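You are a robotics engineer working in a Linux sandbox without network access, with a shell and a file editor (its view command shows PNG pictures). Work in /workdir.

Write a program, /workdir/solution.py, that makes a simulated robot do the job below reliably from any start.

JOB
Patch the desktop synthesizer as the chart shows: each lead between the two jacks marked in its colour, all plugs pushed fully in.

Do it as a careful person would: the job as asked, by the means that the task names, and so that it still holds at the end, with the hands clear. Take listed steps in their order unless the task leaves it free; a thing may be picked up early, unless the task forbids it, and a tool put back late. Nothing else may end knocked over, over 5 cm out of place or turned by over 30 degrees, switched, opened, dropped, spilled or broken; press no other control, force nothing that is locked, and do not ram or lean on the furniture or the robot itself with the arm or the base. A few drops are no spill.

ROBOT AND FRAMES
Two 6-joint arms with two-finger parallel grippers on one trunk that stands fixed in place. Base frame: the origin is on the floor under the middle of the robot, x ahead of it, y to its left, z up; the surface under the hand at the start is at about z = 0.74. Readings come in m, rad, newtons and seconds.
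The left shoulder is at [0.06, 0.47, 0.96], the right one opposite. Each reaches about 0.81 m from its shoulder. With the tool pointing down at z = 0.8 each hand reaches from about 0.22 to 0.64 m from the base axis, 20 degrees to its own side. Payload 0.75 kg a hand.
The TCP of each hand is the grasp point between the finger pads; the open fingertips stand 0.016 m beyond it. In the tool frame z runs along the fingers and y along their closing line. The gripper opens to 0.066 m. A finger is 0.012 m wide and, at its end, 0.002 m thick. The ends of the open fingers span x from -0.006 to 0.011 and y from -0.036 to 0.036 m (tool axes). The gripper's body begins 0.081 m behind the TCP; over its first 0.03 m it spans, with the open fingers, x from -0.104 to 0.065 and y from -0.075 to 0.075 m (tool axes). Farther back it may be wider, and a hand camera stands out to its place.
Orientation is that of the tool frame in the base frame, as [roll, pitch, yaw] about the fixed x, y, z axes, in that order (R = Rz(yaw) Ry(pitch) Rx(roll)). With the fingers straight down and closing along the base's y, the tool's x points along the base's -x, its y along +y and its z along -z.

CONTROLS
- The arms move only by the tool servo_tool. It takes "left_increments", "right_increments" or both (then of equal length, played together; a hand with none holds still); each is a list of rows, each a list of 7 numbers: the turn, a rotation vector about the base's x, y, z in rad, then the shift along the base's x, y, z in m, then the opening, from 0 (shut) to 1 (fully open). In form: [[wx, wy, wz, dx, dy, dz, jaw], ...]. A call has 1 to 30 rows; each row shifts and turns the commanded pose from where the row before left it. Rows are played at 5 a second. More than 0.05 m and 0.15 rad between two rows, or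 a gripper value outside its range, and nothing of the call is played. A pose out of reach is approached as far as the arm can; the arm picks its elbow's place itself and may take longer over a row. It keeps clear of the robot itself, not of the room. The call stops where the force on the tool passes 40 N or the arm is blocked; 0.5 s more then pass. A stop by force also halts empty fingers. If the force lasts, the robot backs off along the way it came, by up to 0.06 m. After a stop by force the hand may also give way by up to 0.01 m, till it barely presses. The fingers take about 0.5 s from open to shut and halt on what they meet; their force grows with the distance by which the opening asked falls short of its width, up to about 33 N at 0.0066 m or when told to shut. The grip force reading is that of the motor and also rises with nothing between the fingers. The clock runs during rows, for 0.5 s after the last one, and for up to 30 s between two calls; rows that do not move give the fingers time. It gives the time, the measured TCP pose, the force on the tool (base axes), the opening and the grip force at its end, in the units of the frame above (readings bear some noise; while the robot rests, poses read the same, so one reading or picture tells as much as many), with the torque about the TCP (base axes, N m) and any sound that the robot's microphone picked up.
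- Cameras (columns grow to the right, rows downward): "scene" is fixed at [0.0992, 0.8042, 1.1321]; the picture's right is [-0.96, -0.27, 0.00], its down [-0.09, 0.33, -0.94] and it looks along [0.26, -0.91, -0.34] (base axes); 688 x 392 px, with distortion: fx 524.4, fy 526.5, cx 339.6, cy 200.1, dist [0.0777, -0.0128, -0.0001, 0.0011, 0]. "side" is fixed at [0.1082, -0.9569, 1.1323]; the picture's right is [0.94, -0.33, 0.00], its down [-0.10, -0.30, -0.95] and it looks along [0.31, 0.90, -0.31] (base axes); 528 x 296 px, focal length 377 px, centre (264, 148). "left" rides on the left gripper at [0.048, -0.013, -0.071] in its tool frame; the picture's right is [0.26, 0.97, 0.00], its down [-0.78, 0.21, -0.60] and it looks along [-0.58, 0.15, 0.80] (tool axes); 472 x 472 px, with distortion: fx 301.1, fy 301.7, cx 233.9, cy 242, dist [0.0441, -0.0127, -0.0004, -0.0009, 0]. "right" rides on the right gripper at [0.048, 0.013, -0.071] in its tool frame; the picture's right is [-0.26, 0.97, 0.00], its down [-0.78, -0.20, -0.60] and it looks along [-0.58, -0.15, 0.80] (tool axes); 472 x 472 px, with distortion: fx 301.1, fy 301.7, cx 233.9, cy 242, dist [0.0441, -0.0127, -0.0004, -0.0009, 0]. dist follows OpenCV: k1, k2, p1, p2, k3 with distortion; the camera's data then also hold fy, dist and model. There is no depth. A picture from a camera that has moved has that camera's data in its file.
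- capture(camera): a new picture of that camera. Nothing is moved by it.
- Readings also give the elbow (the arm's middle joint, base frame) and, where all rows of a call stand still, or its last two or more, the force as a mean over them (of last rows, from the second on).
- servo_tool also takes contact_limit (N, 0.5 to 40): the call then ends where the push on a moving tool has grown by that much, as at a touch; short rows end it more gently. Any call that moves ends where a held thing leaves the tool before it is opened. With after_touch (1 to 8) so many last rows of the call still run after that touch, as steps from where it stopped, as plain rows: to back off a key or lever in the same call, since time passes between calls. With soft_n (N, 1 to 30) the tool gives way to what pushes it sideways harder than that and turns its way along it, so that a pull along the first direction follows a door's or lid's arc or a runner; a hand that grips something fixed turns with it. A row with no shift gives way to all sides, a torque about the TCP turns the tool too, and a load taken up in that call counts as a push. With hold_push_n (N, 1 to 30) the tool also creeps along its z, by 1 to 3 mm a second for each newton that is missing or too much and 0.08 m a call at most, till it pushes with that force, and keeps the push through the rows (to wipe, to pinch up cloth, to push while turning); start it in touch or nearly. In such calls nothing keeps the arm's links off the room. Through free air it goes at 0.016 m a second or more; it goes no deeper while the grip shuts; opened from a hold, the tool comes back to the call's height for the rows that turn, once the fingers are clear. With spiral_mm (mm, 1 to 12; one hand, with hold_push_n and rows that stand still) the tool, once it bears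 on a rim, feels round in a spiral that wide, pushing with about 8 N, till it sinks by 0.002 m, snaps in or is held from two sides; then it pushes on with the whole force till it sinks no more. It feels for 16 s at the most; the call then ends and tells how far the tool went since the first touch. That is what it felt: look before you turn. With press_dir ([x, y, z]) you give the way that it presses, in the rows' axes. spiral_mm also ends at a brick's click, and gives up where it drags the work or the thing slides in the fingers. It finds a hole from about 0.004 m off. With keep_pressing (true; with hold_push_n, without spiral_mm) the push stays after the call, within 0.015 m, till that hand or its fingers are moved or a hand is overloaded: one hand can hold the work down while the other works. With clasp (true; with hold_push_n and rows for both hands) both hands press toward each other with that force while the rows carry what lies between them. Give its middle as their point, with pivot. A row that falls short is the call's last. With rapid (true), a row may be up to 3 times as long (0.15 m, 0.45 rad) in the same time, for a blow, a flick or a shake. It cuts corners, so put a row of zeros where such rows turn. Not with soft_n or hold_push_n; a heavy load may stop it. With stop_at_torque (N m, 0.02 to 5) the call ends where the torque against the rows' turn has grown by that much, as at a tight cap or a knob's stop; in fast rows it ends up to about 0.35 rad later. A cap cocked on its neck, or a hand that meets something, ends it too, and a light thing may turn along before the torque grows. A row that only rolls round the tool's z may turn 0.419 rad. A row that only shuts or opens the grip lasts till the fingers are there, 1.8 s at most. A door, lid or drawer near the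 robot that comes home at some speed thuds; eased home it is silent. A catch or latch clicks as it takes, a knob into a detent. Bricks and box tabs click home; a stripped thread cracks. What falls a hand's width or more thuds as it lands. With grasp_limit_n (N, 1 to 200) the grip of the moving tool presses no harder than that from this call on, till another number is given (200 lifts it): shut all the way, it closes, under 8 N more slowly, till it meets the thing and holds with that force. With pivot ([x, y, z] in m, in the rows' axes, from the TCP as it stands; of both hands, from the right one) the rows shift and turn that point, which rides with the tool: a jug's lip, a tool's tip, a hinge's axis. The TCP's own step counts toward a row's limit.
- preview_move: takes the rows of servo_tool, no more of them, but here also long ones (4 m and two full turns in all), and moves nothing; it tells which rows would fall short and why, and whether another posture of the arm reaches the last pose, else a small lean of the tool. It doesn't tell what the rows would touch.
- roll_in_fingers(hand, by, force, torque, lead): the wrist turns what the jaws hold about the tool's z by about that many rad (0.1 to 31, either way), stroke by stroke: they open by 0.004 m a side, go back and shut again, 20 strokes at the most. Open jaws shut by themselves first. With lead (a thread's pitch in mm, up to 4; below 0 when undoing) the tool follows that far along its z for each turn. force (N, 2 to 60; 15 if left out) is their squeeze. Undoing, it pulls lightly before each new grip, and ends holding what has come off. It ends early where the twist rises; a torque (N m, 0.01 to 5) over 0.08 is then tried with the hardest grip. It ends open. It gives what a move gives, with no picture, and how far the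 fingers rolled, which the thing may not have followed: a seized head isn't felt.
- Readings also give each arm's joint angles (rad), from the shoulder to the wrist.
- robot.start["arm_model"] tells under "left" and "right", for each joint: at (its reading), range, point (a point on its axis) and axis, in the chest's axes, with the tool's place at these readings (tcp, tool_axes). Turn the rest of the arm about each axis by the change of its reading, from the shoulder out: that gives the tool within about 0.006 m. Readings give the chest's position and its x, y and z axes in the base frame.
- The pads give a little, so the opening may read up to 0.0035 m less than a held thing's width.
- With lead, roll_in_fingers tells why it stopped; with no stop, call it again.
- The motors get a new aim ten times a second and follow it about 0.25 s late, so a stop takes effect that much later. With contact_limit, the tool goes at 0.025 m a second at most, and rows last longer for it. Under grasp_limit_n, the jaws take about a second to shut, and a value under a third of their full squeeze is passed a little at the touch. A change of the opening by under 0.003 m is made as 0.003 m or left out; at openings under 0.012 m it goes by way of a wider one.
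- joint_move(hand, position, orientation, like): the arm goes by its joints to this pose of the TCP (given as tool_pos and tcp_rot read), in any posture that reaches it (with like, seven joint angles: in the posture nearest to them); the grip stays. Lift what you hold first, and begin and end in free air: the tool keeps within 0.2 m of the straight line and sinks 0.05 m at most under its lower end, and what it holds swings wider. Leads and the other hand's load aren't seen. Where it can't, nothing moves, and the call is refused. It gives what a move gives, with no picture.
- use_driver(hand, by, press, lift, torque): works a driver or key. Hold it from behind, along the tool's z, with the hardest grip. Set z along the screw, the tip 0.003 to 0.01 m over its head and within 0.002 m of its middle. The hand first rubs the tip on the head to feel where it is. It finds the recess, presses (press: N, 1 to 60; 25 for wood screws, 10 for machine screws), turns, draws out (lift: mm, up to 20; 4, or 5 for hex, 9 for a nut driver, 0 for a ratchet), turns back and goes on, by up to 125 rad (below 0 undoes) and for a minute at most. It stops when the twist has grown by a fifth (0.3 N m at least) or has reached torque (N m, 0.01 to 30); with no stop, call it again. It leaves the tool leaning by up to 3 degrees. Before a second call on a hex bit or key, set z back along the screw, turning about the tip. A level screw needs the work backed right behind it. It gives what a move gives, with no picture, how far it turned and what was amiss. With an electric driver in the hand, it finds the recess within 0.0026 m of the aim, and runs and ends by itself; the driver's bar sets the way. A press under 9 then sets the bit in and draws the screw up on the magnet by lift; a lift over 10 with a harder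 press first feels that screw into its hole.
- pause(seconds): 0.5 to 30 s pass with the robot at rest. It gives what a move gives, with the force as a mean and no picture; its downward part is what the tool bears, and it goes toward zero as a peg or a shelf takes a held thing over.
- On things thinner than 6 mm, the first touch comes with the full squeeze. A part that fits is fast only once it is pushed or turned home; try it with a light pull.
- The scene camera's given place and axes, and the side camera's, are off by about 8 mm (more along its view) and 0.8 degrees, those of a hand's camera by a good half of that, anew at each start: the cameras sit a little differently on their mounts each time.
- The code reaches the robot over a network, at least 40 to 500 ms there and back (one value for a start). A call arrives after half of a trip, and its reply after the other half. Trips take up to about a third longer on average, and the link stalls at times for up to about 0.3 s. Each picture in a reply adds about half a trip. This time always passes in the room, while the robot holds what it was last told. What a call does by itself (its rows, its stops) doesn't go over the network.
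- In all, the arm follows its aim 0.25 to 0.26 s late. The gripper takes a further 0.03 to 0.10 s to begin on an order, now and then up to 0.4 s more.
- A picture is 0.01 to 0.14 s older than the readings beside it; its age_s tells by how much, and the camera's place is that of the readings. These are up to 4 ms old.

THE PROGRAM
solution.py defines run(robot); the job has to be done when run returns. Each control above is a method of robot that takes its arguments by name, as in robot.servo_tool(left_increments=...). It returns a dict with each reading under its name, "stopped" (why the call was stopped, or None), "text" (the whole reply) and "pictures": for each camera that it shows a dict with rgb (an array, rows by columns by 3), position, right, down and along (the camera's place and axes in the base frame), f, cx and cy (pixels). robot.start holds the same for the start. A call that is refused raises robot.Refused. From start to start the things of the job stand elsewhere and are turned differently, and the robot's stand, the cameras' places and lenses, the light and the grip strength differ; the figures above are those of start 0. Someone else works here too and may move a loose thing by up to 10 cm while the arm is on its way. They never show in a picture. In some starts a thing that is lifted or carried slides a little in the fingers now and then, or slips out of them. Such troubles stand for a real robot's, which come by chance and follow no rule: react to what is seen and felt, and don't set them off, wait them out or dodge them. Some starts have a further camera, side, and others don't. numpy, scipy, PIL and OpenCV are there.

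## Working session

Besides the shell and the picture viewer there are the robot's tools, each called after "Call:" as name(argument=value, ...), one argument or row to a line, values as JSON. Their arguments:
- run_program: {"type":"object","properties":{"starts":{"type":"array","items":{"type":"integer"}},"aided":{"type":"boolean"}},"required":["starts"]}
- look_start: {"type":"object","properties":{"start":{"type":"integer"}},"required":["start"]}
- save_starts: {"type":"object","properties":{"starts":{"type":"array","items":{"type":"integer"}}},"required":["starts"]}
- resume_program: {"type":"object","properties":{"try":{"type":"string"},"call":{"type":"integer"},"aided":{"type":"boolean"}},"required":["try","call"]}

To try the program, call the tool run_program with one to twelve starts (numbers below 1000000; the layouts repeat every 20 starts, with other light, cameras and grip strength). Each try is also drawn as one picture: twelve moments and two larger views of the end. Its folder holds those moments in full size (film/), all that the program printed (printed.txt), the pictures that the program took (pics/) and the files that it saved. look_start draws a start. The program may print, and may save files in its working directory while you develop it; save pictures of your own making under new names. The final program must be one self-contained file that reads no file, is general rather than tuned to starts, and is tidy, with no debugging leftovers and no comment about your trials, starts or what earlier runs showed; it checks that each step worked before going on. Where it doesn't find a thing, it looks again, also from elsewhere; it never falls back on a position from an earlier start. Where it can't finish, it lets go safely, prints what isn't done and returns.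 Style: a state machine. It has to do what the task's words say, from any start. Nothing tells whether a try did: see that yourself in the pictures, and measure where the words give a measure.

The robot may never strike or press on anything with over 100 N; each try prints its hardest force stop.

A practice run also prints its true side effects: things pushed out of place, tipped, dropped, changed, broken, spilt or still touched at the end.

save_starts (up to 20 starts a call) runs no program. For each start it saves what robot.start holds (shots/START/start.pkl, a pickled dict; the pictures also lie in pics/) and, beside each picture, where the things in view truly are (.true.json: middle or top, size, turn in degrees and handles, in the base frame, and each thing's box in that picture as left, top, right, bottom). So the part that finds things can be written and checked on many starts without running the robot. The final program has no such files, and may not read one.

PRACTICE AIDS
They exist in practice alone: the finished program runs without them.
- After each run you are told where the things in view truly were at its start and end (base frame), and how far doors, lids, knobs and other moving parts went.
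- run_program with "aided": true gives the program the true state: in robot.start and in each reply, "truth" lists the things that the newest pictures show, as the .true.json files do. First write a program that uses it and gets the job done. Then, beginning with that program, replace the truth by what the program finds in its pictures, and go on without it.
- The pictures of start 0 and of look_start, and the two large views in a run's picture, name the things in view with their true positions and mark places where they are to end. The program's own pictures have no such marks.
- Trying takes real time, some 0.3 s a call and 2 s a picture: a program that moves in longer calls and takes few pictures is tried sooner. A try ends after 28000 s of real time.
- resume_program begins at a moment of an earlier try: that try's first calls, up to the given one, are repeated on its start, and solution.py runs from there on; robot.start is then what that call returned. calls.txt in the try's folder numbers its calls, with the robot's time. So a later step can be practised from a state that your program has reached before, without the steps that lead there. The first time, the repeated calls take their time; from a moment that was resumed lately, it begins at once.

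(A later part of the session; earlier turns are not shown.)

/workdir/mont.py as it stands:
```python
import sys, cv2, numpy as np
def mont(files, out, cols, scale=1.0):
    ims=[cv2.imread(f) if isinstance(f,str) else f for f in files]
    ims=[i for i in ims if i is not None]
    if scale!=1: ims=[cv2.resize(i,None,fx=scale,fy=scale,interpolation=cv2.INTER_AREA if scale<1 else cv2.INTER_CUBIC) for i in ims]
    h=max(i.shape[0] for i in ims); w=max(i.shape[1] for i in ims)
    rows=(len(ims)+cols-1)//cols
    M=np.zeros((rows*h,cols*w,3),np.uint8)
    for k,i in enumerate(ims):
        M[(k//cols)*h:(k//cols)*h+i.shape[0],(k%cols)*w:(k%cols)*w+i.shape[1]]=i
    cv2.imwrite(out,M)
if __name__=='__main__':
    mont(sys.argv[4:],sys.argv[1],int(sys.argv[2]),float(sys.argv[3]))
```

View /workdir/v/a.png

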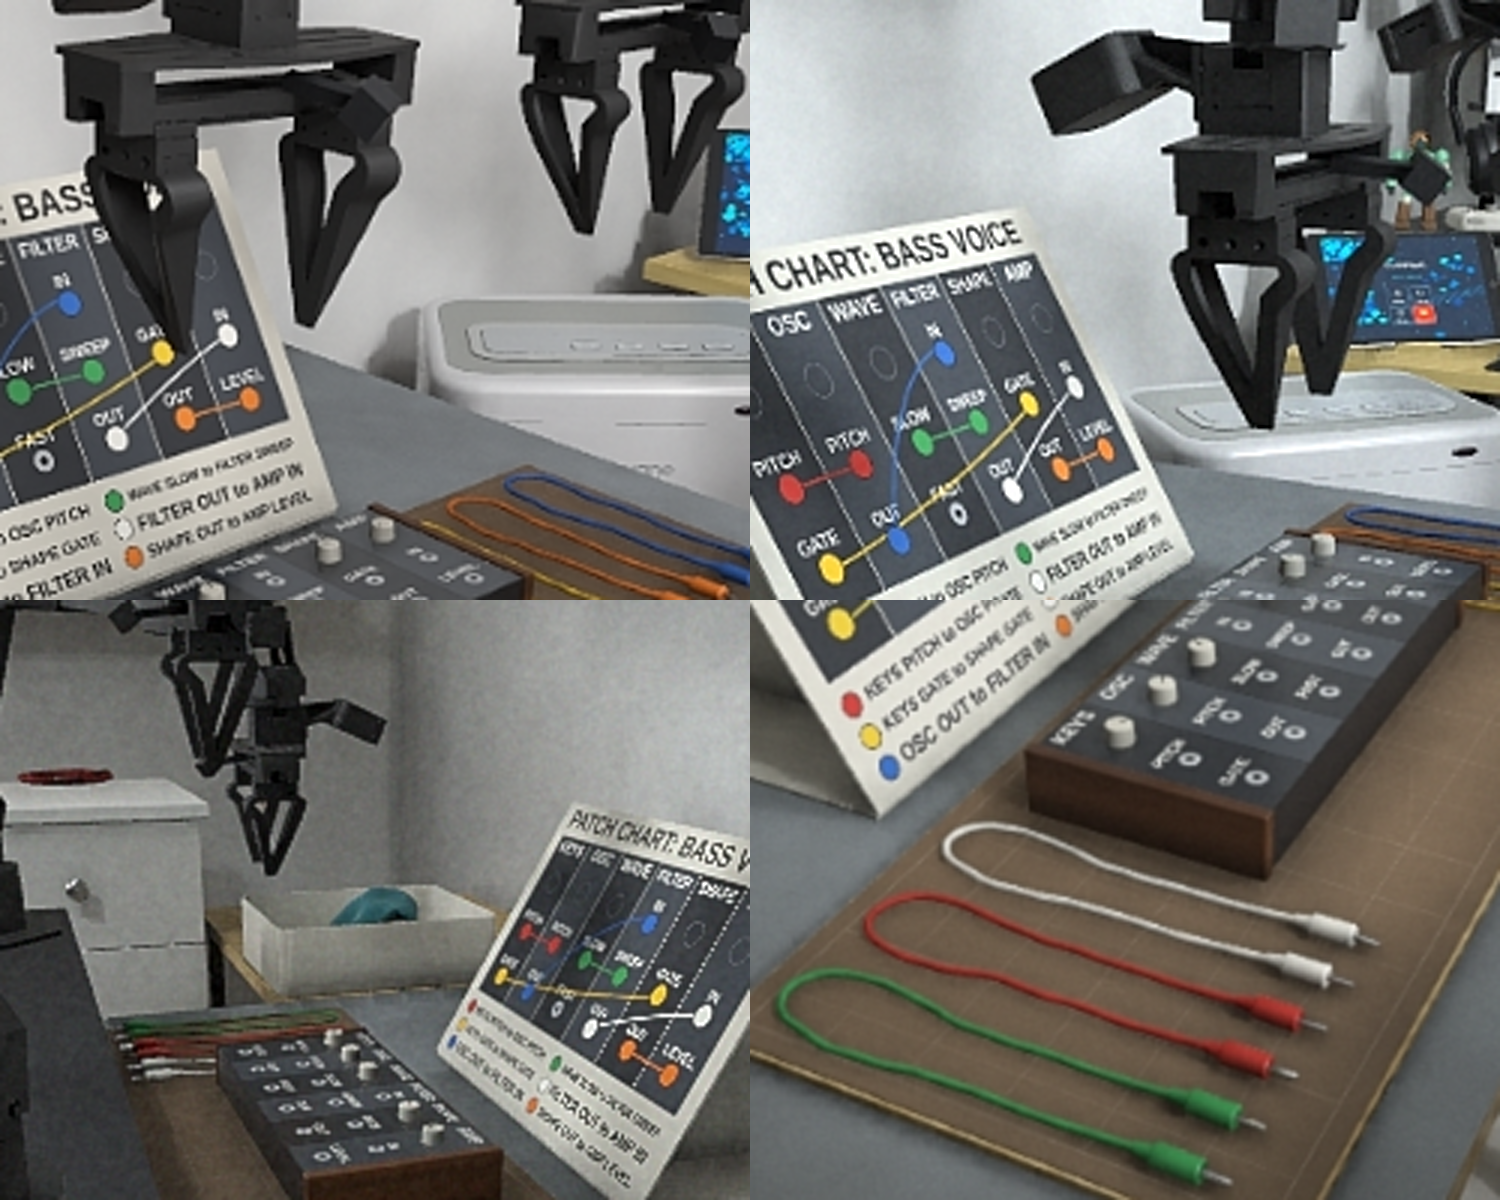

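```bash
cd /workdir; cat > base.py <<'E'
import numpy as np, cv2, pickle, time, os
from scipy.spatial.transform import Rotation as Rot
np.set_printoptions(precision=4, suppress=True, linewidth=160)
def rpy(r): return Rot.from_euler('xyz', r).as_matrix()
def toolR(az, tilt):
    """fingers lean by tilt from straight down toward azimuth az"""
    return Rot.from_euler('z', az).as_matrix() @ Rot.from_euler('y', -tilt).as_matrix() @ np.diag([-1., 1, -1])
class Arm:
    def __init__(s, robot, side, log):
        s.r, s.side, s.log = robot, side, log
        s.last = robot.start
        s.cp, s.cR = s.pose()
        s.jaw = 1.0
    def pose(s):
        return np.array(s.last[s.side + '_tool_pos']), rpy(s.last[s.side + '_tcp_rot'])
    def move(s, p, R=None, jaw=None, step=0.03, rs=0.12, hold=1, **kw):
        R = s.cR if R is None else R
        jaw = s.jaw if jaw is None else jaw
        d = np.array(p) - s.cp; w = Rot.from_matrix(R @ s.cR.T).as_rotvec()
        n = max(1, int(np.ceil(max(np.linalg.norm(d) / step, np.linalg.norm(w) / rs))))
        rows = [list(w / n) + list(d / n) + [jaw]] * n + [[0] * 6 + [jaw]] * hold
        for i in range(0, len(rows), 30):
            s.last = s.r.servo_tool(**{s.side + '_increments': [[float(x) for x in r] for r in rows[i:i + 30]]}, **kw)
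        s.cp, s.cR, s.jaw = np.array(p, float), R, jaw
        pp, RR = s.pose()
        print(s.side, 't', s.last['time'], 'cmd', s.cp, 'err', (pp - s.cp) * 1000, np.degrees(Rot.from_matrix(RR @ R.T).as_rotvec()).round(2), 'F', s.last[s.side + '_ft_force'], s.last[s.side + '_opening'], s.last['stopped'], list(s.last.get('pictures', {})))
        s.log.append(('move', s.side, s.cp, R, s.last))
        return s.last
    def cap(s, cam=None):
        r = s.r.capture(camera=cam or s.side)
        s.log.append(('cap', cam or s.side, s.cp, s.cR, r))
        return r
E
cat > exp.py <<'E'
def run(robot):
    log=[]
    L=Arm(robot,'left',log); R=Arm(robot,'right',log)
    t0=time.time()
    R.move([0.30,-0.25,1.05])
    print(R.last['text']); print([k for k in R.last])
    r=L.move([0.42,0.10,0.98],toolR(0,-0.4)); c=L.cap(); print(c['text']); print(list(c))
    L.move([0.44,0.06,0.92],toolR(-0.3,0.0)); L.cap()
    L.move([0.44,0.12,0.86],toolR(-0.5,0.0)); L.cap()
    L.move([0.42,0.05,0.88],toolR(-0.7,0.4)); L.cap()
    L.move([0.44,0.02,0.86],toolR(-0.7,0.87)); L.cap(); L.cap('scene')
    L.move([0.44,0.02,0.86],jaw=0.18,hold=3); L.cap()
    L.move([0.44,0.02,0.86],jaw=0.0,hold=3); L.cap()
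    L.move([0.34,0.24,0.92],toolR(0,0),jaw=0.5); L.cap()
    L.move([0.34,0.24,0.84],toolR(0,-0.7)); L.cap(); L.cap('scene')
    L.move([0.34,0.24,0.80],toolR(0,-0.7)); L.cap(); L.cap('scene');L.cap('side')
    print(time.time()-t0)
    pickle.dump((robot.start,log),open('log.pkl','wb'))
E
cat base.py exp.py > solution.py
```

```text
(no output)
```

Call:
run_program(
  starts=[1],
  aided=true,
)

```text
start 1: the program ran to its end; ended at 32 s after 25 calls; force stops 0; side effects: none; picture: runs/002_start1/film.png
truly, at the start (base frame, m): green patch lead middle [0.467, 0.326, 0.751]; green patch plug middle [0.336, 0.343, 0.755], turned -89.0 degrees; green patch plug middle [0.336, 0.308, 0.755], turned -90.0 degrees; red patch lead middle [0.468, 0.256, 0.751]; red patch plug middle [0.337, 0.273, 0.755], turned -89.0 degrees; red patch plug middle [0.337, 0.238, 0.755], turned -90.0 degrees; white patch lead middle [0.468, 0.186, 0.751]; white patch plug middle [0.337, 0.203, 0.755], turned -89.0 degrees; white patch plug middle [0.338, 0.168, 0.755], turned -90.0 degrees; yellow patch lead middle [0.472, -0.234, 0.751]; yellow patch plug middle [0.341, -0.217, 0.755], turned -89.0 degrees; yellow patch plug middle [0.341, -0.252, 0.755], turned -90.0 degrees; orange patch lead middle [0.473, -0.304, 0.751]; orange patch plug middle [0.342, -0.287, 0.755], turned -89.0 degrees; orange patch plug middle [0.342, -0.322, 0.755], turned -90.0 degrees; blue patch lead middle [0.473, -0.374, 0.751]
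truly, at the end (base frame, m): green patch lead middle [0.467, 0.326, 0.751]; green patch plug middle [0.336, 0.343, 0.755], turned -89.0 degrees; green patch plug middle [0.336, 0.308, 0.755], turned -90.0 degrees; red patch lead middle [0.468, 0.256, 0.751]; red patch plug middle [0.337, 0.273, 0.755], turned -89.0 degrees; red patch plug middle [0.337, 0.238, 0.755], turned -90.0 degrees; white patch lead middle [0.468, 0.186, 0.751]; white patch plug middle [0.337, 0.203, 0.755], turned -89.0 degrees; white patch plug middle [0.338, 0.168, 0.755], turned -90.0 degrees; yellow patch lead middle [0.472, -0.234, 0.751]; yellow patch plug middle [0.341, -0.217, 0.755], turned -89.0 degrees; yellow patch plug middle [0.341, -0.252, 0.755], turned -90.0 degrees; orange patch lead middle [0.473, -0.304, 0.751]; orange patch plug middle [0.342, -0.287, 0.755], turned -89.0 degrees; orange patch plug middle [0.342, -0.322, 0.755], turned -90.0 degrees; blue patch lead middle [0.473, -0.374, 0.751]
right t 2.0 cmd [ 0.3  -0.25  1.05] err [ 0.   0.5 -0.2] [-0.23  0.4  -0.11] F [5.4, 4.9, 2.3] 0.066 None []
time: 2.0
left_tool_pos: [0.3171, 0.1553, 1.0511]
left_tcp_rot: [3.131, -0.009, 3.138]
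left_ft_force: [-1.6, 1.1, -0.2]
left_moment: [-0.03, 0.09, 0.01]
left_opening: 0.066
left_finger_force: 0.0
left_joint angles: [0.885, 0.169, 0.0, 1.384, 0.002, 1.602, 0.881]
left_elbow: [0.1291, 0.3851, 1.2461]
right_tool_pos: [0.3, -0.2495, 1.0498]
right_tcp_rot: [-3.126, -0.014, -3.14]
right_ft_force: [5.4, 4.9, 2.3]
right_moment: [-0.08, 0.14, -0.01]
right_opening: 0.066
right_finger_force: 0.0
right_joint angles: [0.744, -0.096, 0.0, 1.716, -0.002, 1.543, 0.742]
right_elbow: [0.082, -0.4489, 1.2641]
right joints allow a turn about the tool's z of: [2.269, -3.665]
chest position: [0.0001, -0.0001, 0.9601]
chest axes: [[1.0, 0.0, 0.0], [0.0, 1.0, 0.0], [0.0, 0.0, 1.0]]
['stopped', 'text', 'time', 'left_tool_pos', 'left_tcp_rot', 'left_ft_force', 'left_moment', 'left_opening', 'left_finger_force', 'left_joint angles', 'left_elbow', 'right_tool_pos', 'right_tcp_rot', 'right_ft_force', 'right_moment', 'right_opening', 'right_finger_force', 'right_joint angles', 'right_elbow', "right joints allow a turn about the tool's z of", 'chest position', 'chest axes', 'truth', 'pictures']
left t 4.2 cmd [0.42 0.1  0.98] err [-1.7  0.7 -1.4] [-0.02 -0.23  0.39] F [-5.0, 3.7, 0.2] 0.066 None []
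taken
['stopped', 'text', 'taken', 'truth', 'pictures']
left t 6.9 cmd [0.44 0.06 0.92] err [ -1.7   1.6 -15.1] [0.67 1.47 0.08] F [12.7, -13.6, 0.7] 0.066 None []
left t 9.3 cmd [0.44 0.12 0.86] err [ -3.3   2.6 -12.1] [0.71 1.51 0.54] F [9.7, -9.4, -1.8] 0.066 None []
left t 11.8 cmd [0.42 0.05 0.88] err [ -2.7   3.5 -12.2] [ 0.75  1.76 -0.2 ] F [8.3, -8.6, -2.5] 0.066 None []
left t 14.7 cmd [0.44 0.02 0.86] err [1.7 1.4 4.4] [-0.5   0.12 -0.36] F [-0.1, -0.3, 1.1] 0.066 None []
left t 18.0 cmd [0.44 0.02 0.86] err [0.8 0.6 3.2] [-0.54 -0.15 -0.53] F [-0.4, 0.1, 2.4] 0.012 None []
left t 20.6 cmd [0.44 0.02 0.86] err [0.2 1.4 1.7] [-0.5   0.12 -0.59] F [0.2, -0.3, -0.3] 0.0 None []
left t 24.3 cmd [0.34 0.24 0.92] err [ 0.2  0.  -2.3] [-0.26  0.11 -0.09] F [5.8, -5.5, -2.1] 0.0331 None []
left t 27.2 cmd [0.34 0.24 0.84] err [-3.5  2.4  2.4] [ 0.02 -0.29  0.59] F [-6.9, 3.7, 2.0] 0.0331 None []
left t 29.9 cmd [0.34 0.24 0.8 ] err [-1.6  1.2  5.2] [-0.16 -0.46  0.62] F [0.6, -0.3, 3.4] 0.0331 None []
24.109439849853516
```

```bash
cd /workdir; ls runs/002_start1 runs/002_start1/pics | head -70; cat runs/002_start1/calls.txt | head -8; python3 mont.py v/a.png 4 1 $(ls runs/002_start1/pics/*left.png | tail -n +2 | head -8)
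```

```text
runs/002_start1:
calls.txt
film
film.png
log.pkl
pics
printed.txt
solution.py

runs/002_start1/pics:
000_left.json
000_left.png
000_right.json
000_right.png
000_scene.json
000_scene.png
000_side.json
000_side.png
003_left.json
003_left.png
006_left.json
006_left.png
008_left.json
008_left.png
010_left.json
010_left.png
013_left.json
013_left.png
014_scene.json
014_scene.png
016_left.json
016_left.png
018_left.json
018_left.png
021_left.json
021_left.png
024_left.json
024_left.png
025_scene.json
025_scene.png
027_left.json
027_left.png
028_scene.json
028_scene.png
029_side.json
029_side.png
1 2.0 s servo_tool
2 4.2 s servo_tool
3 4.6 s capture
4 6.9 s servo_tool
5 7.3 s capture
6 9.3 s servo_tool
7 9.8 s capture
8 11.8 s servo_tool
```

View /workdir/v/a.png

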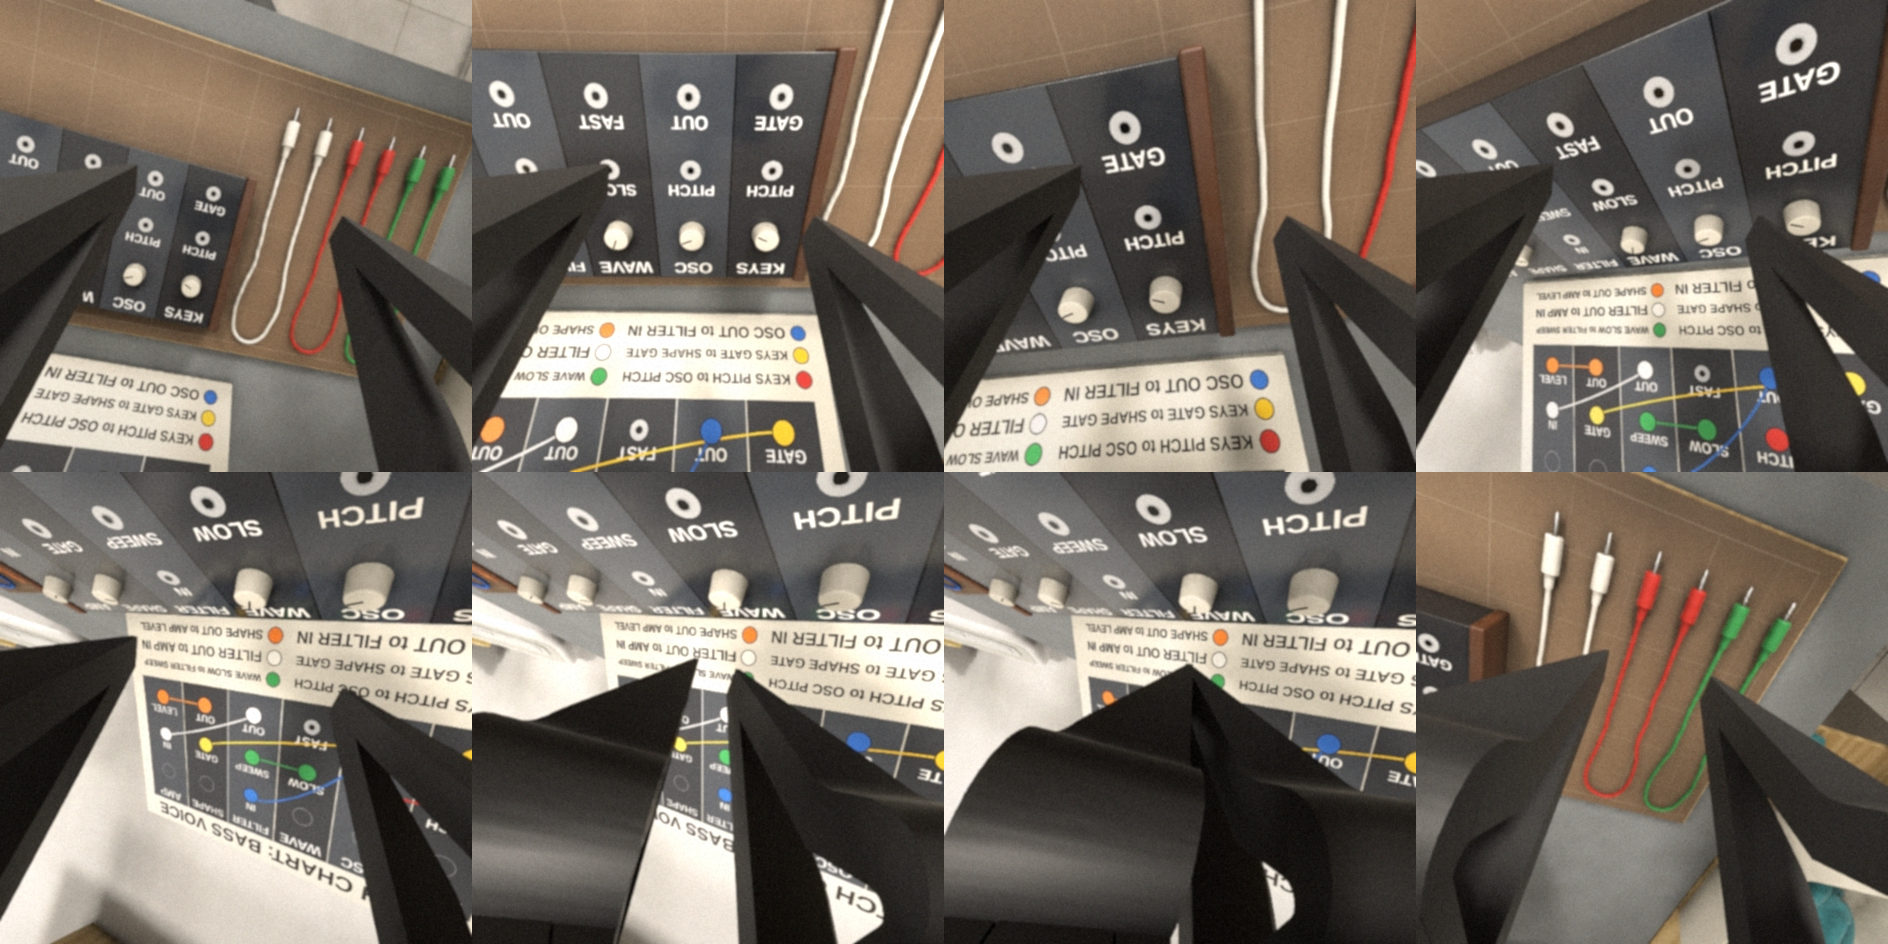

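```bash
cd /workdir; python3 - <<'E'
import cv2
from mont import mont
d='runs/002_start1/pics/'
up=lambda f,x,y:cv2.resize(cv2.imread(d+f)[y:y+236,x:x+315],None,fx=2,fy=2,interpolation=cv2.INTER_CUBIC)
mont([d+'024_left.png',d+'027_left.png',up('014_scene.png',230,60),up('028_scene.png',230,130)],'v/a.png',2,1)
E
```

```text
(no output)
```

View /workdir/v/a.png

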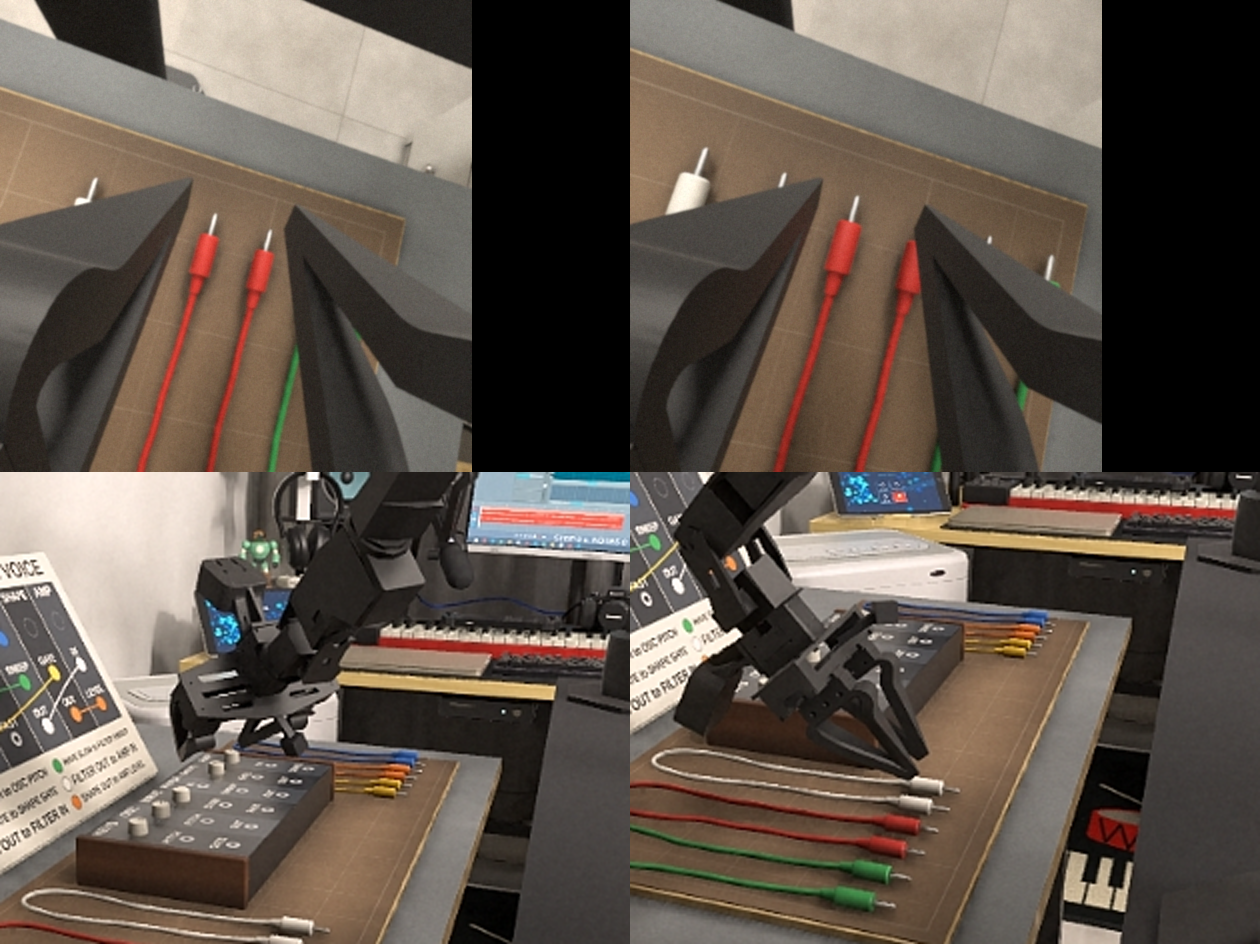

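```bash
cd /workdir; cat > g.py <<'E'
from base import *
from scipy.optimize import least_squares
def Kd(p):
    return np.array([[p['f'],0,p['cx']],[0,p.get('fy',p['f']),p['cy']],[0,0,1.]]), np.array(p.get('dist',np.zeros(5)),float)
def campose(p):
    R=np.array([p['right'],p['down'],p['along']]).T
    u,_,v=np.linalg.svd(R); return np.array(p['position']),u@v
def proj(p,c,R,X):
    K,d=Kd(p); Y=(np.atleast_2d(X)-c)@R
    return cv2.projectPoints(Y.astype(float),np.zeros(3),np.zeros(3),K,d)[0][:,0]
def rays(p,uv):
    K,d=Kd(p); n=cv2.undistortPoints(np.array(uv,float).reshape(-1,1,2),K,d)[:,0]
    return np.c_[n,np.ones(len(n))]
def onplane(p,c,R,uv,z):
    r=rays(p,uv)@R.T; return c+r*((z-c[2])/r[:,2])[:,None]
def rings(rgb):
    g=cv2.cvtColor(rgb,cv2.COLOR_RGB2GRAY).astype(np.float32)
    g=cv2.resize(g,None,fx=3,fy=3,interpolation=cv2.INTER_CUBIC)
    g=cv2.GaussianBlur(g,(0,0),1.5)
    k=np.ones((75,75),np.uint8)
    hi=cv2.dilate(g,k); lo=cv2.blur(cv2.erode(cv2.blur(g,(15,15)),k),(31,31))
    out=[]
    for fr in (0.5,0.35,0.65):
        m=((g>lo+(hi-lo)*fr)&(hi-lo>25)).astype(np.uint8)
        cs,h=cv2.findContours(m,cv2.RETR_CCOMP,cv2.CHAIN_APPROX_NONE)
        for i,c in enumerate(cs):
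            ch=h[0][i][2]
            if h[0][i][3]>=0 or ch<0 or len(c)<30 or h[0][ch][0]>=0: continue
            e=cv2.fitEllipse(c); A=cv2.contourArea(c); a=cv2.contourArea(cs[ch])
            if abs(np.pi*e[1][0]*e[1][1]/4/A-1)>0.03 or a/A>0.22 or a<3: continue
            cc=cs[ch][:,0].mean(0)
            if np.linalg.norm(cc-e[0])>0.15*e[1][1]: continue
            q=(np.array(e[0])-1)/3
            if all(np.linalg.norm(q-o[:2])>3 for o in out): out.append(np.r_[q,e[1][0]/3,e[1][1]/3,np.sqrt(a/A)])
    return np.array(out).reshape(-1,5)
E
cat > t1.py <<'E'
from g import *
st,log=pickle.load(open('runs/002_start1/log.pkl','rb'))
P=[st['pictures']['right'],st['pictures']['left']]+[l[4]['pictures'][l[1]] for l in log if l[0]=='cap' and l[1]=='left']
for p in P[:9]:
    r=rings(p['rgb']); c,R=campose(p)
    print(c); 
    if len(r): print(np.c_[r,onplane(p,c,R,r[:,:2],0.785)[:,:2]])
E
python3 t1.py
```

```text
[ 0.2163 -0.1042  1.1421]
[[371.261  334.8746   9.1874  10.872    0.4348   0.7396   0.0185]
 [325.279  235.5978   6.649    8.9391   0.4386   0.4907  -0.0447]
 [247.7301 223.5091   7.3217   8.8347   0.3835   0.443   -0.148 ]
 [284.839  217.3533   7.3454   9.1767   0.4095   0.4459  -0.096 ]
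 [323.8812 211.0394   7.6128   9.7692   0.3923   0.4491  -0.0433]
 [241.4554 197.695    8.2828   9.5992   0.4135   0.4014  -0.1469]
 [280.7931 190.7113   8.5258   9.7655   0.395    0.4043  -0.0948]
 [322.3633 183.0902   8.7034  10.7623   0.3925   0.407   -0.0418]]
[0.2697 0.1424 1.1212]
[[156.7615 208.645    9.6929  11.3681   0.2395   0.4794   0.1009]
 [162.4309 176.8733  10.5649  11.8693   0.2679   0.4345   0.1029]
 [ 15.2406 171.6036   9.4567  13.6934   0.3133   0.4703  -0.0593]
 [ 65.4732 149.6901  10.6827  14.3494   0.3003   0.4292  -0.0034]
 [ 11.8445 134.3679  10.5995  15.4692   0.3396   0.4263  -0.056 ]]
[0.4021 0.0882 1.0616]
[[202.107  237.9647  13.85    14.04     0.3141   0.468    0.1023]
 [145.1771 224.4741  14.022   15.1201   0.3591   0.467    0.0495]
 [213.0414 193.2843  14.3951  14.5768   0.3192   0.4252   0.1029]
 [154.8462 178.1495  14.7593  15.8507   0.3477   0.4245   0.0505]
 [ 92.5995 161.2007  14.2506  16.6143   0.3586   0.4232  -0.0014]
 [ 25.2768 143.7971  15.4925  18.2818   0.3629   0.4228  -0.0529]]
[0.3909 0.063  0.9761]
[[166.5897 429.576   17.361   21.351    0.378    0.8256  -0.042 ]
 [299.7338 170.2571  18.8061  21.2059   0.3518   0.4693   0.1059]
 [218.1273 169.8892  19.4198  20.3082   0.3552   0.4665   0.0518]
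 [308.9397  96.5019  22.329   26.5146   0.341    0.4252   0.1073]
 [216.1808  96.3996  23.0466  25.9786   0.3397   0.4228   0.0539]
 [123.4202  95.2922  21.6732  27.096    0.3498   0.4204   0.0012]
 [ 29.2956  93.4981  20.6873  29.7596   0.3459   0.418   -0.0507]]
[0.3906 0.1335 0.9191]
[[203.3859 216.8505  23.2762  26.2929   0.3395   0.4629   0.1011]
 [ 63.2512 147.4313  25.9982  35.4127   0.3483   0.4152   0.0517]
 [180.4444 127.1371  30.171   33.8819   0.3348   0.4185   0.1043]]
[0.356  0.0899 0.9157]
[[285.7188 373.0763  14.4115  16.834    0.3743   1.0228  -0.1333]
 [155.3921 239.4034   9.2175  17.4877   0.3375   0.5068  -0.073 ]
 [186.5216 186.7818  15.0691  22.1775   0.3405   0.4635  -0.0125]
 [271.097  168.1287  19.1987  24.64     0.3688   0.4681   0.0429]
 [ 68.2347 148.9657  14.7983  27.6822   0.3763   0.4132  -0.0607]
 [382.4535 143.0239  22.4039  33.1199   0.3472   0.4728   0.0997]
 [143.7787 124.4043  20.2579  29.1527   0.353    0.4171  -0.0075]
 [242.3191  91.4743  29.8644  31.2256   0.3401   0.4211   0.0468]
 [380.0203  43.5727  34.0237  47.0462   0.3493   0.4253   0.1024]
 [  8.4953 168.5191  11.0224  23.3628   0.4209   0.4098  -0.1126]]
[0.369  0.0674 0.8714]
[[311.5236 254.8326  14.1459  16.2055   0.3612   1.3447  -0.2331]
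 [168.0421 105.1689  10.3721  24.2136   0.3905   0.4907  -0.0734]
 [ 36.5229  55.9917  10.172   33.4322   0.3733   0.438   -0.1177]
 [107.0007  45.376   15.164   35.6263   0.3824   0.4438  -0.067 ]
 [207.4848  29.4233  25.6601  38.3926   0.3537   0.4499  -0.0138]
 [392.6251 141.8212  11.4686  23.8303   0.4449   0.5504   0.0447]]
[0.3684 0.0667 0.8706]
[[170.8408 105.9555  10.4297  24.3038   0.3817   0.4907  -0.0732]
 [ 39.6614  57.3402  10.1919  33.0683   0.3654   0.4379  -0.1175]
 [110.1586  46.8226  15.2055  35.5743   0.3804   0.4437  -0.0668]
 [210.7321  30.879   25.6992  38.2906   0.3527   0.4498  -0.0137]
 [396.115  142.2075  11.685   24.4108   0.4142   0.5506   0.0448]
 [213.2474 247.6938   6.3008   8.2131   0.3509   2.1051  -1.1789]]
[0.3674 0.0675 0.8694]
[[169.7052 109.4103  10.1437  24.1413   0.3797   0.4903  -0.0733]
 [ 39.2168  61.1607   9.8924  33.0235   0.3647   0.4375  -0.1174]
 [109.3043  51.4443  14.7463  35.089    0.382    0.4433  -0.0668]
 [209.0057  36.8411  24.8494  37.9462   0.3544   0.4495  -0.0138]
 [393.0847 146.2672  10.9692  23.9139   0.4451   0.5506   0.0447]]
```

```bash
cd /workdir; cat > kin.py <<'E'
def rx(a): c,s=np.cos(a),np.sin(a); return np.array([[1,0,0],[0,c,-s],[0,s,c]])
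def ry(a): c,s=np.cos(a),np.sin(a); return np.array([[c,0,s],[0,1,0],[-s,0,c]])
def rz(a): c,s=np.cos(a),np.sin(a); return np.array([[c,-s,0],[s,c,0],[0,0,1]])
SG={'left':-1.,'right':1.}
UP=np.array([0.05955,0,0.3]); FORE=0.3; HAND=0.1997
TOOL=np.array([[0,0,1.],[0,1,0],[-1,0,0]])
def fk(side,q,full=False):
    s=SG[side]; S=np.array([0.06,-0.47*s,0.96])
    R0=rz(s*q[0]); R1=R0@ry(q[1]); E=S+R1@UP; R2=R1@ry(q[2]-np.pi/2); W=E+FORE*R2[:,0]
    R3=R2@rx(s*q[3]); R4=R3@ry(q[4]); R5=R4@rx(s*q[5]); P=W+HAND*R5[:,0]
    if full: return P,R5@TOOL,[S,S,E,W,W,W],[s*R0[:,2],R0[:,1],R1[:,1],s*R2[:,0],R3[:,1],s*R4[:,0]]
    return P,R5@TOOL
def ik(side,P,R):
    s=SG[side]; S=np.array([0.06,-0.47*s,0.96]); W=P-HAND*R[:,2]-S
    az=np.arctan2(W[1],W[0]); r=np.hypot(W[0],W[1]); d=np.hypot(r,W[2]); a=np.linalg.norm(UP)
    c=(a*a+d*d-FORE**2)/(2*a*d)
    if abs(c)>1: return None
    el=np.arctan2(W[2],r)+np.arccos(c); q1=np.arctan2(UP[2],UP[0])-el
    f=np.arctan2(W[2]-a*np.sin(el),r-a*np.cos(el)); q2=np.pi/2-f-q1
    M=(rz(az)@ry(-f)).T@R@TOOL.T
    q3,q4,q5=Rot.from_matrix(M).as_euler('XYX')
    return np.array([s*az,q1,q2,s*q3,q4,s*q5])
def q6(r,side): return np.delete(np.array(r[side+'_joint angles']),2)
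E
cat > t2.py <<'E'
from g import *
exec(open('kin.py').read())
st,log=pickle.load(open('runs/002_start1/log.pkl','rb'))
for l in log:
    if l[0]=='move':
        for side in ['left','right'][:1 if l is not log[0] else 2]:
            r=l[4]; q=q6(r,side); P,R=fk(side,q)
            print(q,(P-r[side+'_tool_pos'])*1000,np.degrees(Rot.from_matrix(R@rpy(r[side+'_tcp_rot']).T).as_rotvec()),(q-ik(side,l[2],l[3])).round(3) if l[1]==side else '')
E
python3 t2.py
```

```text
[0.885 0.169 1.384 0.002 1.602 0.881] [-0.0175 -0.0995  0.2669] [-0.087   0.0619 -0.0227] 
[ 0.744 -0.096  1.716 -0.002  1.543  0.742] [ 0.0433 -0.0944  0.1177] [-0.0199  0.0246  0.0214] [-0.     0.007 -0.007  0.002  0.009  0.001]Traceback (most recent call last):
  File "/workdir/t2.py", line 8, in <module>
    print(q,(P-r[side+'_tool_pos'])*1000,np.degrees(Rot.from_matrix(R@rpy(r[side+'_tcp_rot']).T).as_rotvec()),(q-ik(side,l[2],l[3])).round(3) if l[1]==side else '')
                                                                                                               ~^~~~~~~~~~~~~~~~~~~
TypeError: unsupported operand type(s) for -: 'float' and 'NoneType'
```

```bash
cd /workdir; sed -i "s/(q-ik(side,l\[2\],l\[3\])).round(3) if l\[1\]==side else ''/(q-ik(side,l[2],l[3])).round(3) if l[1]==side and ik(side,l[2],l[3]) is not None else ''/" t2.py; python3 t2.py; python3 -c "
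import pickle
st,log=pickle.load(open('runs/002_start1/log.pkl','rb'))
print(log[3][4]['text'][-700:])"
```

```text
[0.885 0.169 1.384 0.002 1.602 0.881] [-0.0175 -0.0995  0.2669] [-0.087   0.0619 -0.0227] 
[ 0.744 -0.096  1.716 -0.002  1.543  0.742] [ 0.0433 -0.0944  0.1177] [-0.0199  0.0246  0.0214] [-0.     0.007 -0.007  0.002  0.009  0.001]
[0.702 1.007 0.25  0.311 2.169 0.848] [ 0.2331 -0.0524 -0.1602] [-0.0579  0.072   0.0159] 
[0.82  0.834 0.778 0.01  1.555 0.52 ] [ 0.1505 -0.1174  0.5882] [ 0.0032 -0.06   -0.0618] [-0.003  0.02   0.012  0.01  -0.006 -0.003]
[0.742 0.691 1.239 0.01  1.239 0.246] [-0.2276 -0.2976  0.2562] [-0.0443  0.0157 -0.1164] [-0.002  0.02   0.006  0.01   0.002  0.002]
[ 0.881  0.55   1.471 -0.08   0.757  0.227] [0.4584 0.0722 0.0369] [-0.0178 -0.0584 -0.0242] [-0.008  0.018  0.005  0.027  0.004 -0.025]
[ 0.92   0.55   1.714 -1.485  0.159  1.627] [-0.2474 -0.3483  0.4462] [ 0.0301 -0.0588 -0.0455] [-0.008 -0.011  0.003  0.014 -0.015 -0.02 ]
[ 0.922  0.553  1.716 -1.534  0.157  1.674] [-0.4115 -0.5873  0.2781] [-0.0139  0.0787 -0.1552] [-0.006 -0.008  0.005 -0.035 -0.017  0.027]
[ 0.922  0.553  1.721 -1.543  0.157  1.684] [-0.6658 -0.2458  0.0956] [ 0.0847 -0.0428 -0.0592] [-0.006 -0.008  0.01  -0.044 -0.017  0.037]
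[0.684 0.115 1.918 0.007 1.107 0.679] [-0.0941  0.017   0.0129] [-0.0731  0.0404 -0.0164] [-0.004  0.003  0.005  0.007 -0.009 -0.009]
[0.51  0.609 1.59  0.325 1.571 0.414] [-0.4819  0.1432  0.201 ] [-0.0219  0.1288  0.0041] [-0.003 -0.021  0.029  0.003 -0.011  0.004]
[0.51  0.689 1.588 0.325 1.491 0.386] [ 0.0761  0.2007 -0.0364] [-0.0221 -0.0425 -0.1115] [-0.003 -0.024  0.021  0.003 -0.008  0.003]
[3.138, -0.028, 2.843]
left_ft_force: [12.7, -13.6, 0.7]
left_moment: [0.1, 0.2, 0.01]
left_opening: 0.066
left_finger_force: 0.1
left_joint angles: [0.82, 0.834, 0.0, 0.778, 0.01, 1.555, 0.52]
left_elbow: [0.2391, 0.2782, 1.1171]
right_tool_pos: [0.2998, -0.2498, 1.0497]
right_tcp_rot: [-3.126, -0.014, -3.14]
right_ft_force: [4.2, 4.0, 1.5]
right_moment: [-0.11, 0.11, -0.01]
right_opening: 0.066
right_finger_force: 0.1
right_joint angles: [0.744, -0.098, 0.0, 1.719, -0.002, 1.541, 0.742]
right_elbow: [0.0819, -0.45, 1.2638]
left joints allow a turn about the tool's z of: [3.491, -2.443]
chest position: [0.0001, -0.0001, 0.9601]
chest axes: [[1.0, 0.0, 0.0], [0.0, 1.0, 0.0], [0.0, 0.0, 1.0]]
```

```bash
cd /workdir; cat > exp.py <<'E'
CAM={'left':(np.array([0.048,-0.013,-0.071]),np.array([-0.58,0.15,0.80])),'right':(np.array([0.048,0.013,-0.071]),np.array([-0.58,-0.15,0.80]))}
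HP=np.array([[0,0,0.016],[0,.036,.016],[0,-.036,.016],[-.11,0,-.095],[-.11,0,-.12],[.065,0,-.075],[.03,.075,-.08],[.03,-.075,-.08],[-.03,.075,-.08],[-.03,-.075,-.08],[-.04,0,-.2]])
def run(robot):
    log=[]; rng=np.random.default_rng(5)
    A={s:Arm(robot,s,log) for s in ('left','right')}
    T=robot.start['truth']
    w=min([t['centre'] for t in T if t['name']=='white patch plug'],key=lambda c:c[1]); y=max([t['centre'] for t in T if t['name']=='yellow patch plug'],key=lambda c:c[1])
    C=(np.array(w)+np.array(y))/2+[0.135,0,0.038]
    for side,other in (('left','right'),('right','left')):
        s=SG[side]
        A[other].move([0.30,0.36*s*-1*-1*-1*-1*(1),1.02],toolR(0,0))
        poses=[]
        while len(poses)<26:
            tilt=rng.uniform(-0.75,0.95); R=toolR(s*rng.uniform(-0.5,1.3),tilt)
            tgt=C+[rng.uniform(-0.03,0.03),-s*rng.uniform(-0.06,0.12),0]
            v=R@(CAM[side][1]+[0.25*rng.uniform(0.3,1.6),0,0.1]); v/=np.linalg.norm(v)
            c=tgt-v*rng.uniform(0.15,0.27); P=c-R@CAM[side][0]
            q=ik(side,P,R); H=P+HP@R.T
            if q is None or q[2]<0.5 or q[4]>2.0 or q[4]<0.3 or abs(q[3])>2 or abs(q[5])>2.6: continue
            if H[:,2].min()<0.83 or (H[:,0]-(C[0]+0.06+0.4*(H[:,2]-0.75))).max()>0: continue
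            poses.append((tilt,P,R))
        poses.sort(key=lambda t:abs(t[0]+0.1) if t[0]<0 else 1+t[0])
        for t,P,R in poses:
            A[side].move(P,R,hold=2); A[side].cap()
        A[side].move(A[side].cp+[-0.03,0,0.08])
    pickle.dump((robot.start,log),open('log.pkl','wb'))
E
sed -i 's/0.36\*s\*-1\*-1\*-1\*-1\*(1)/0.36*s/' exp.py
cat base.py kin.py exp.py > solution.py
```

```text
(no output)
```

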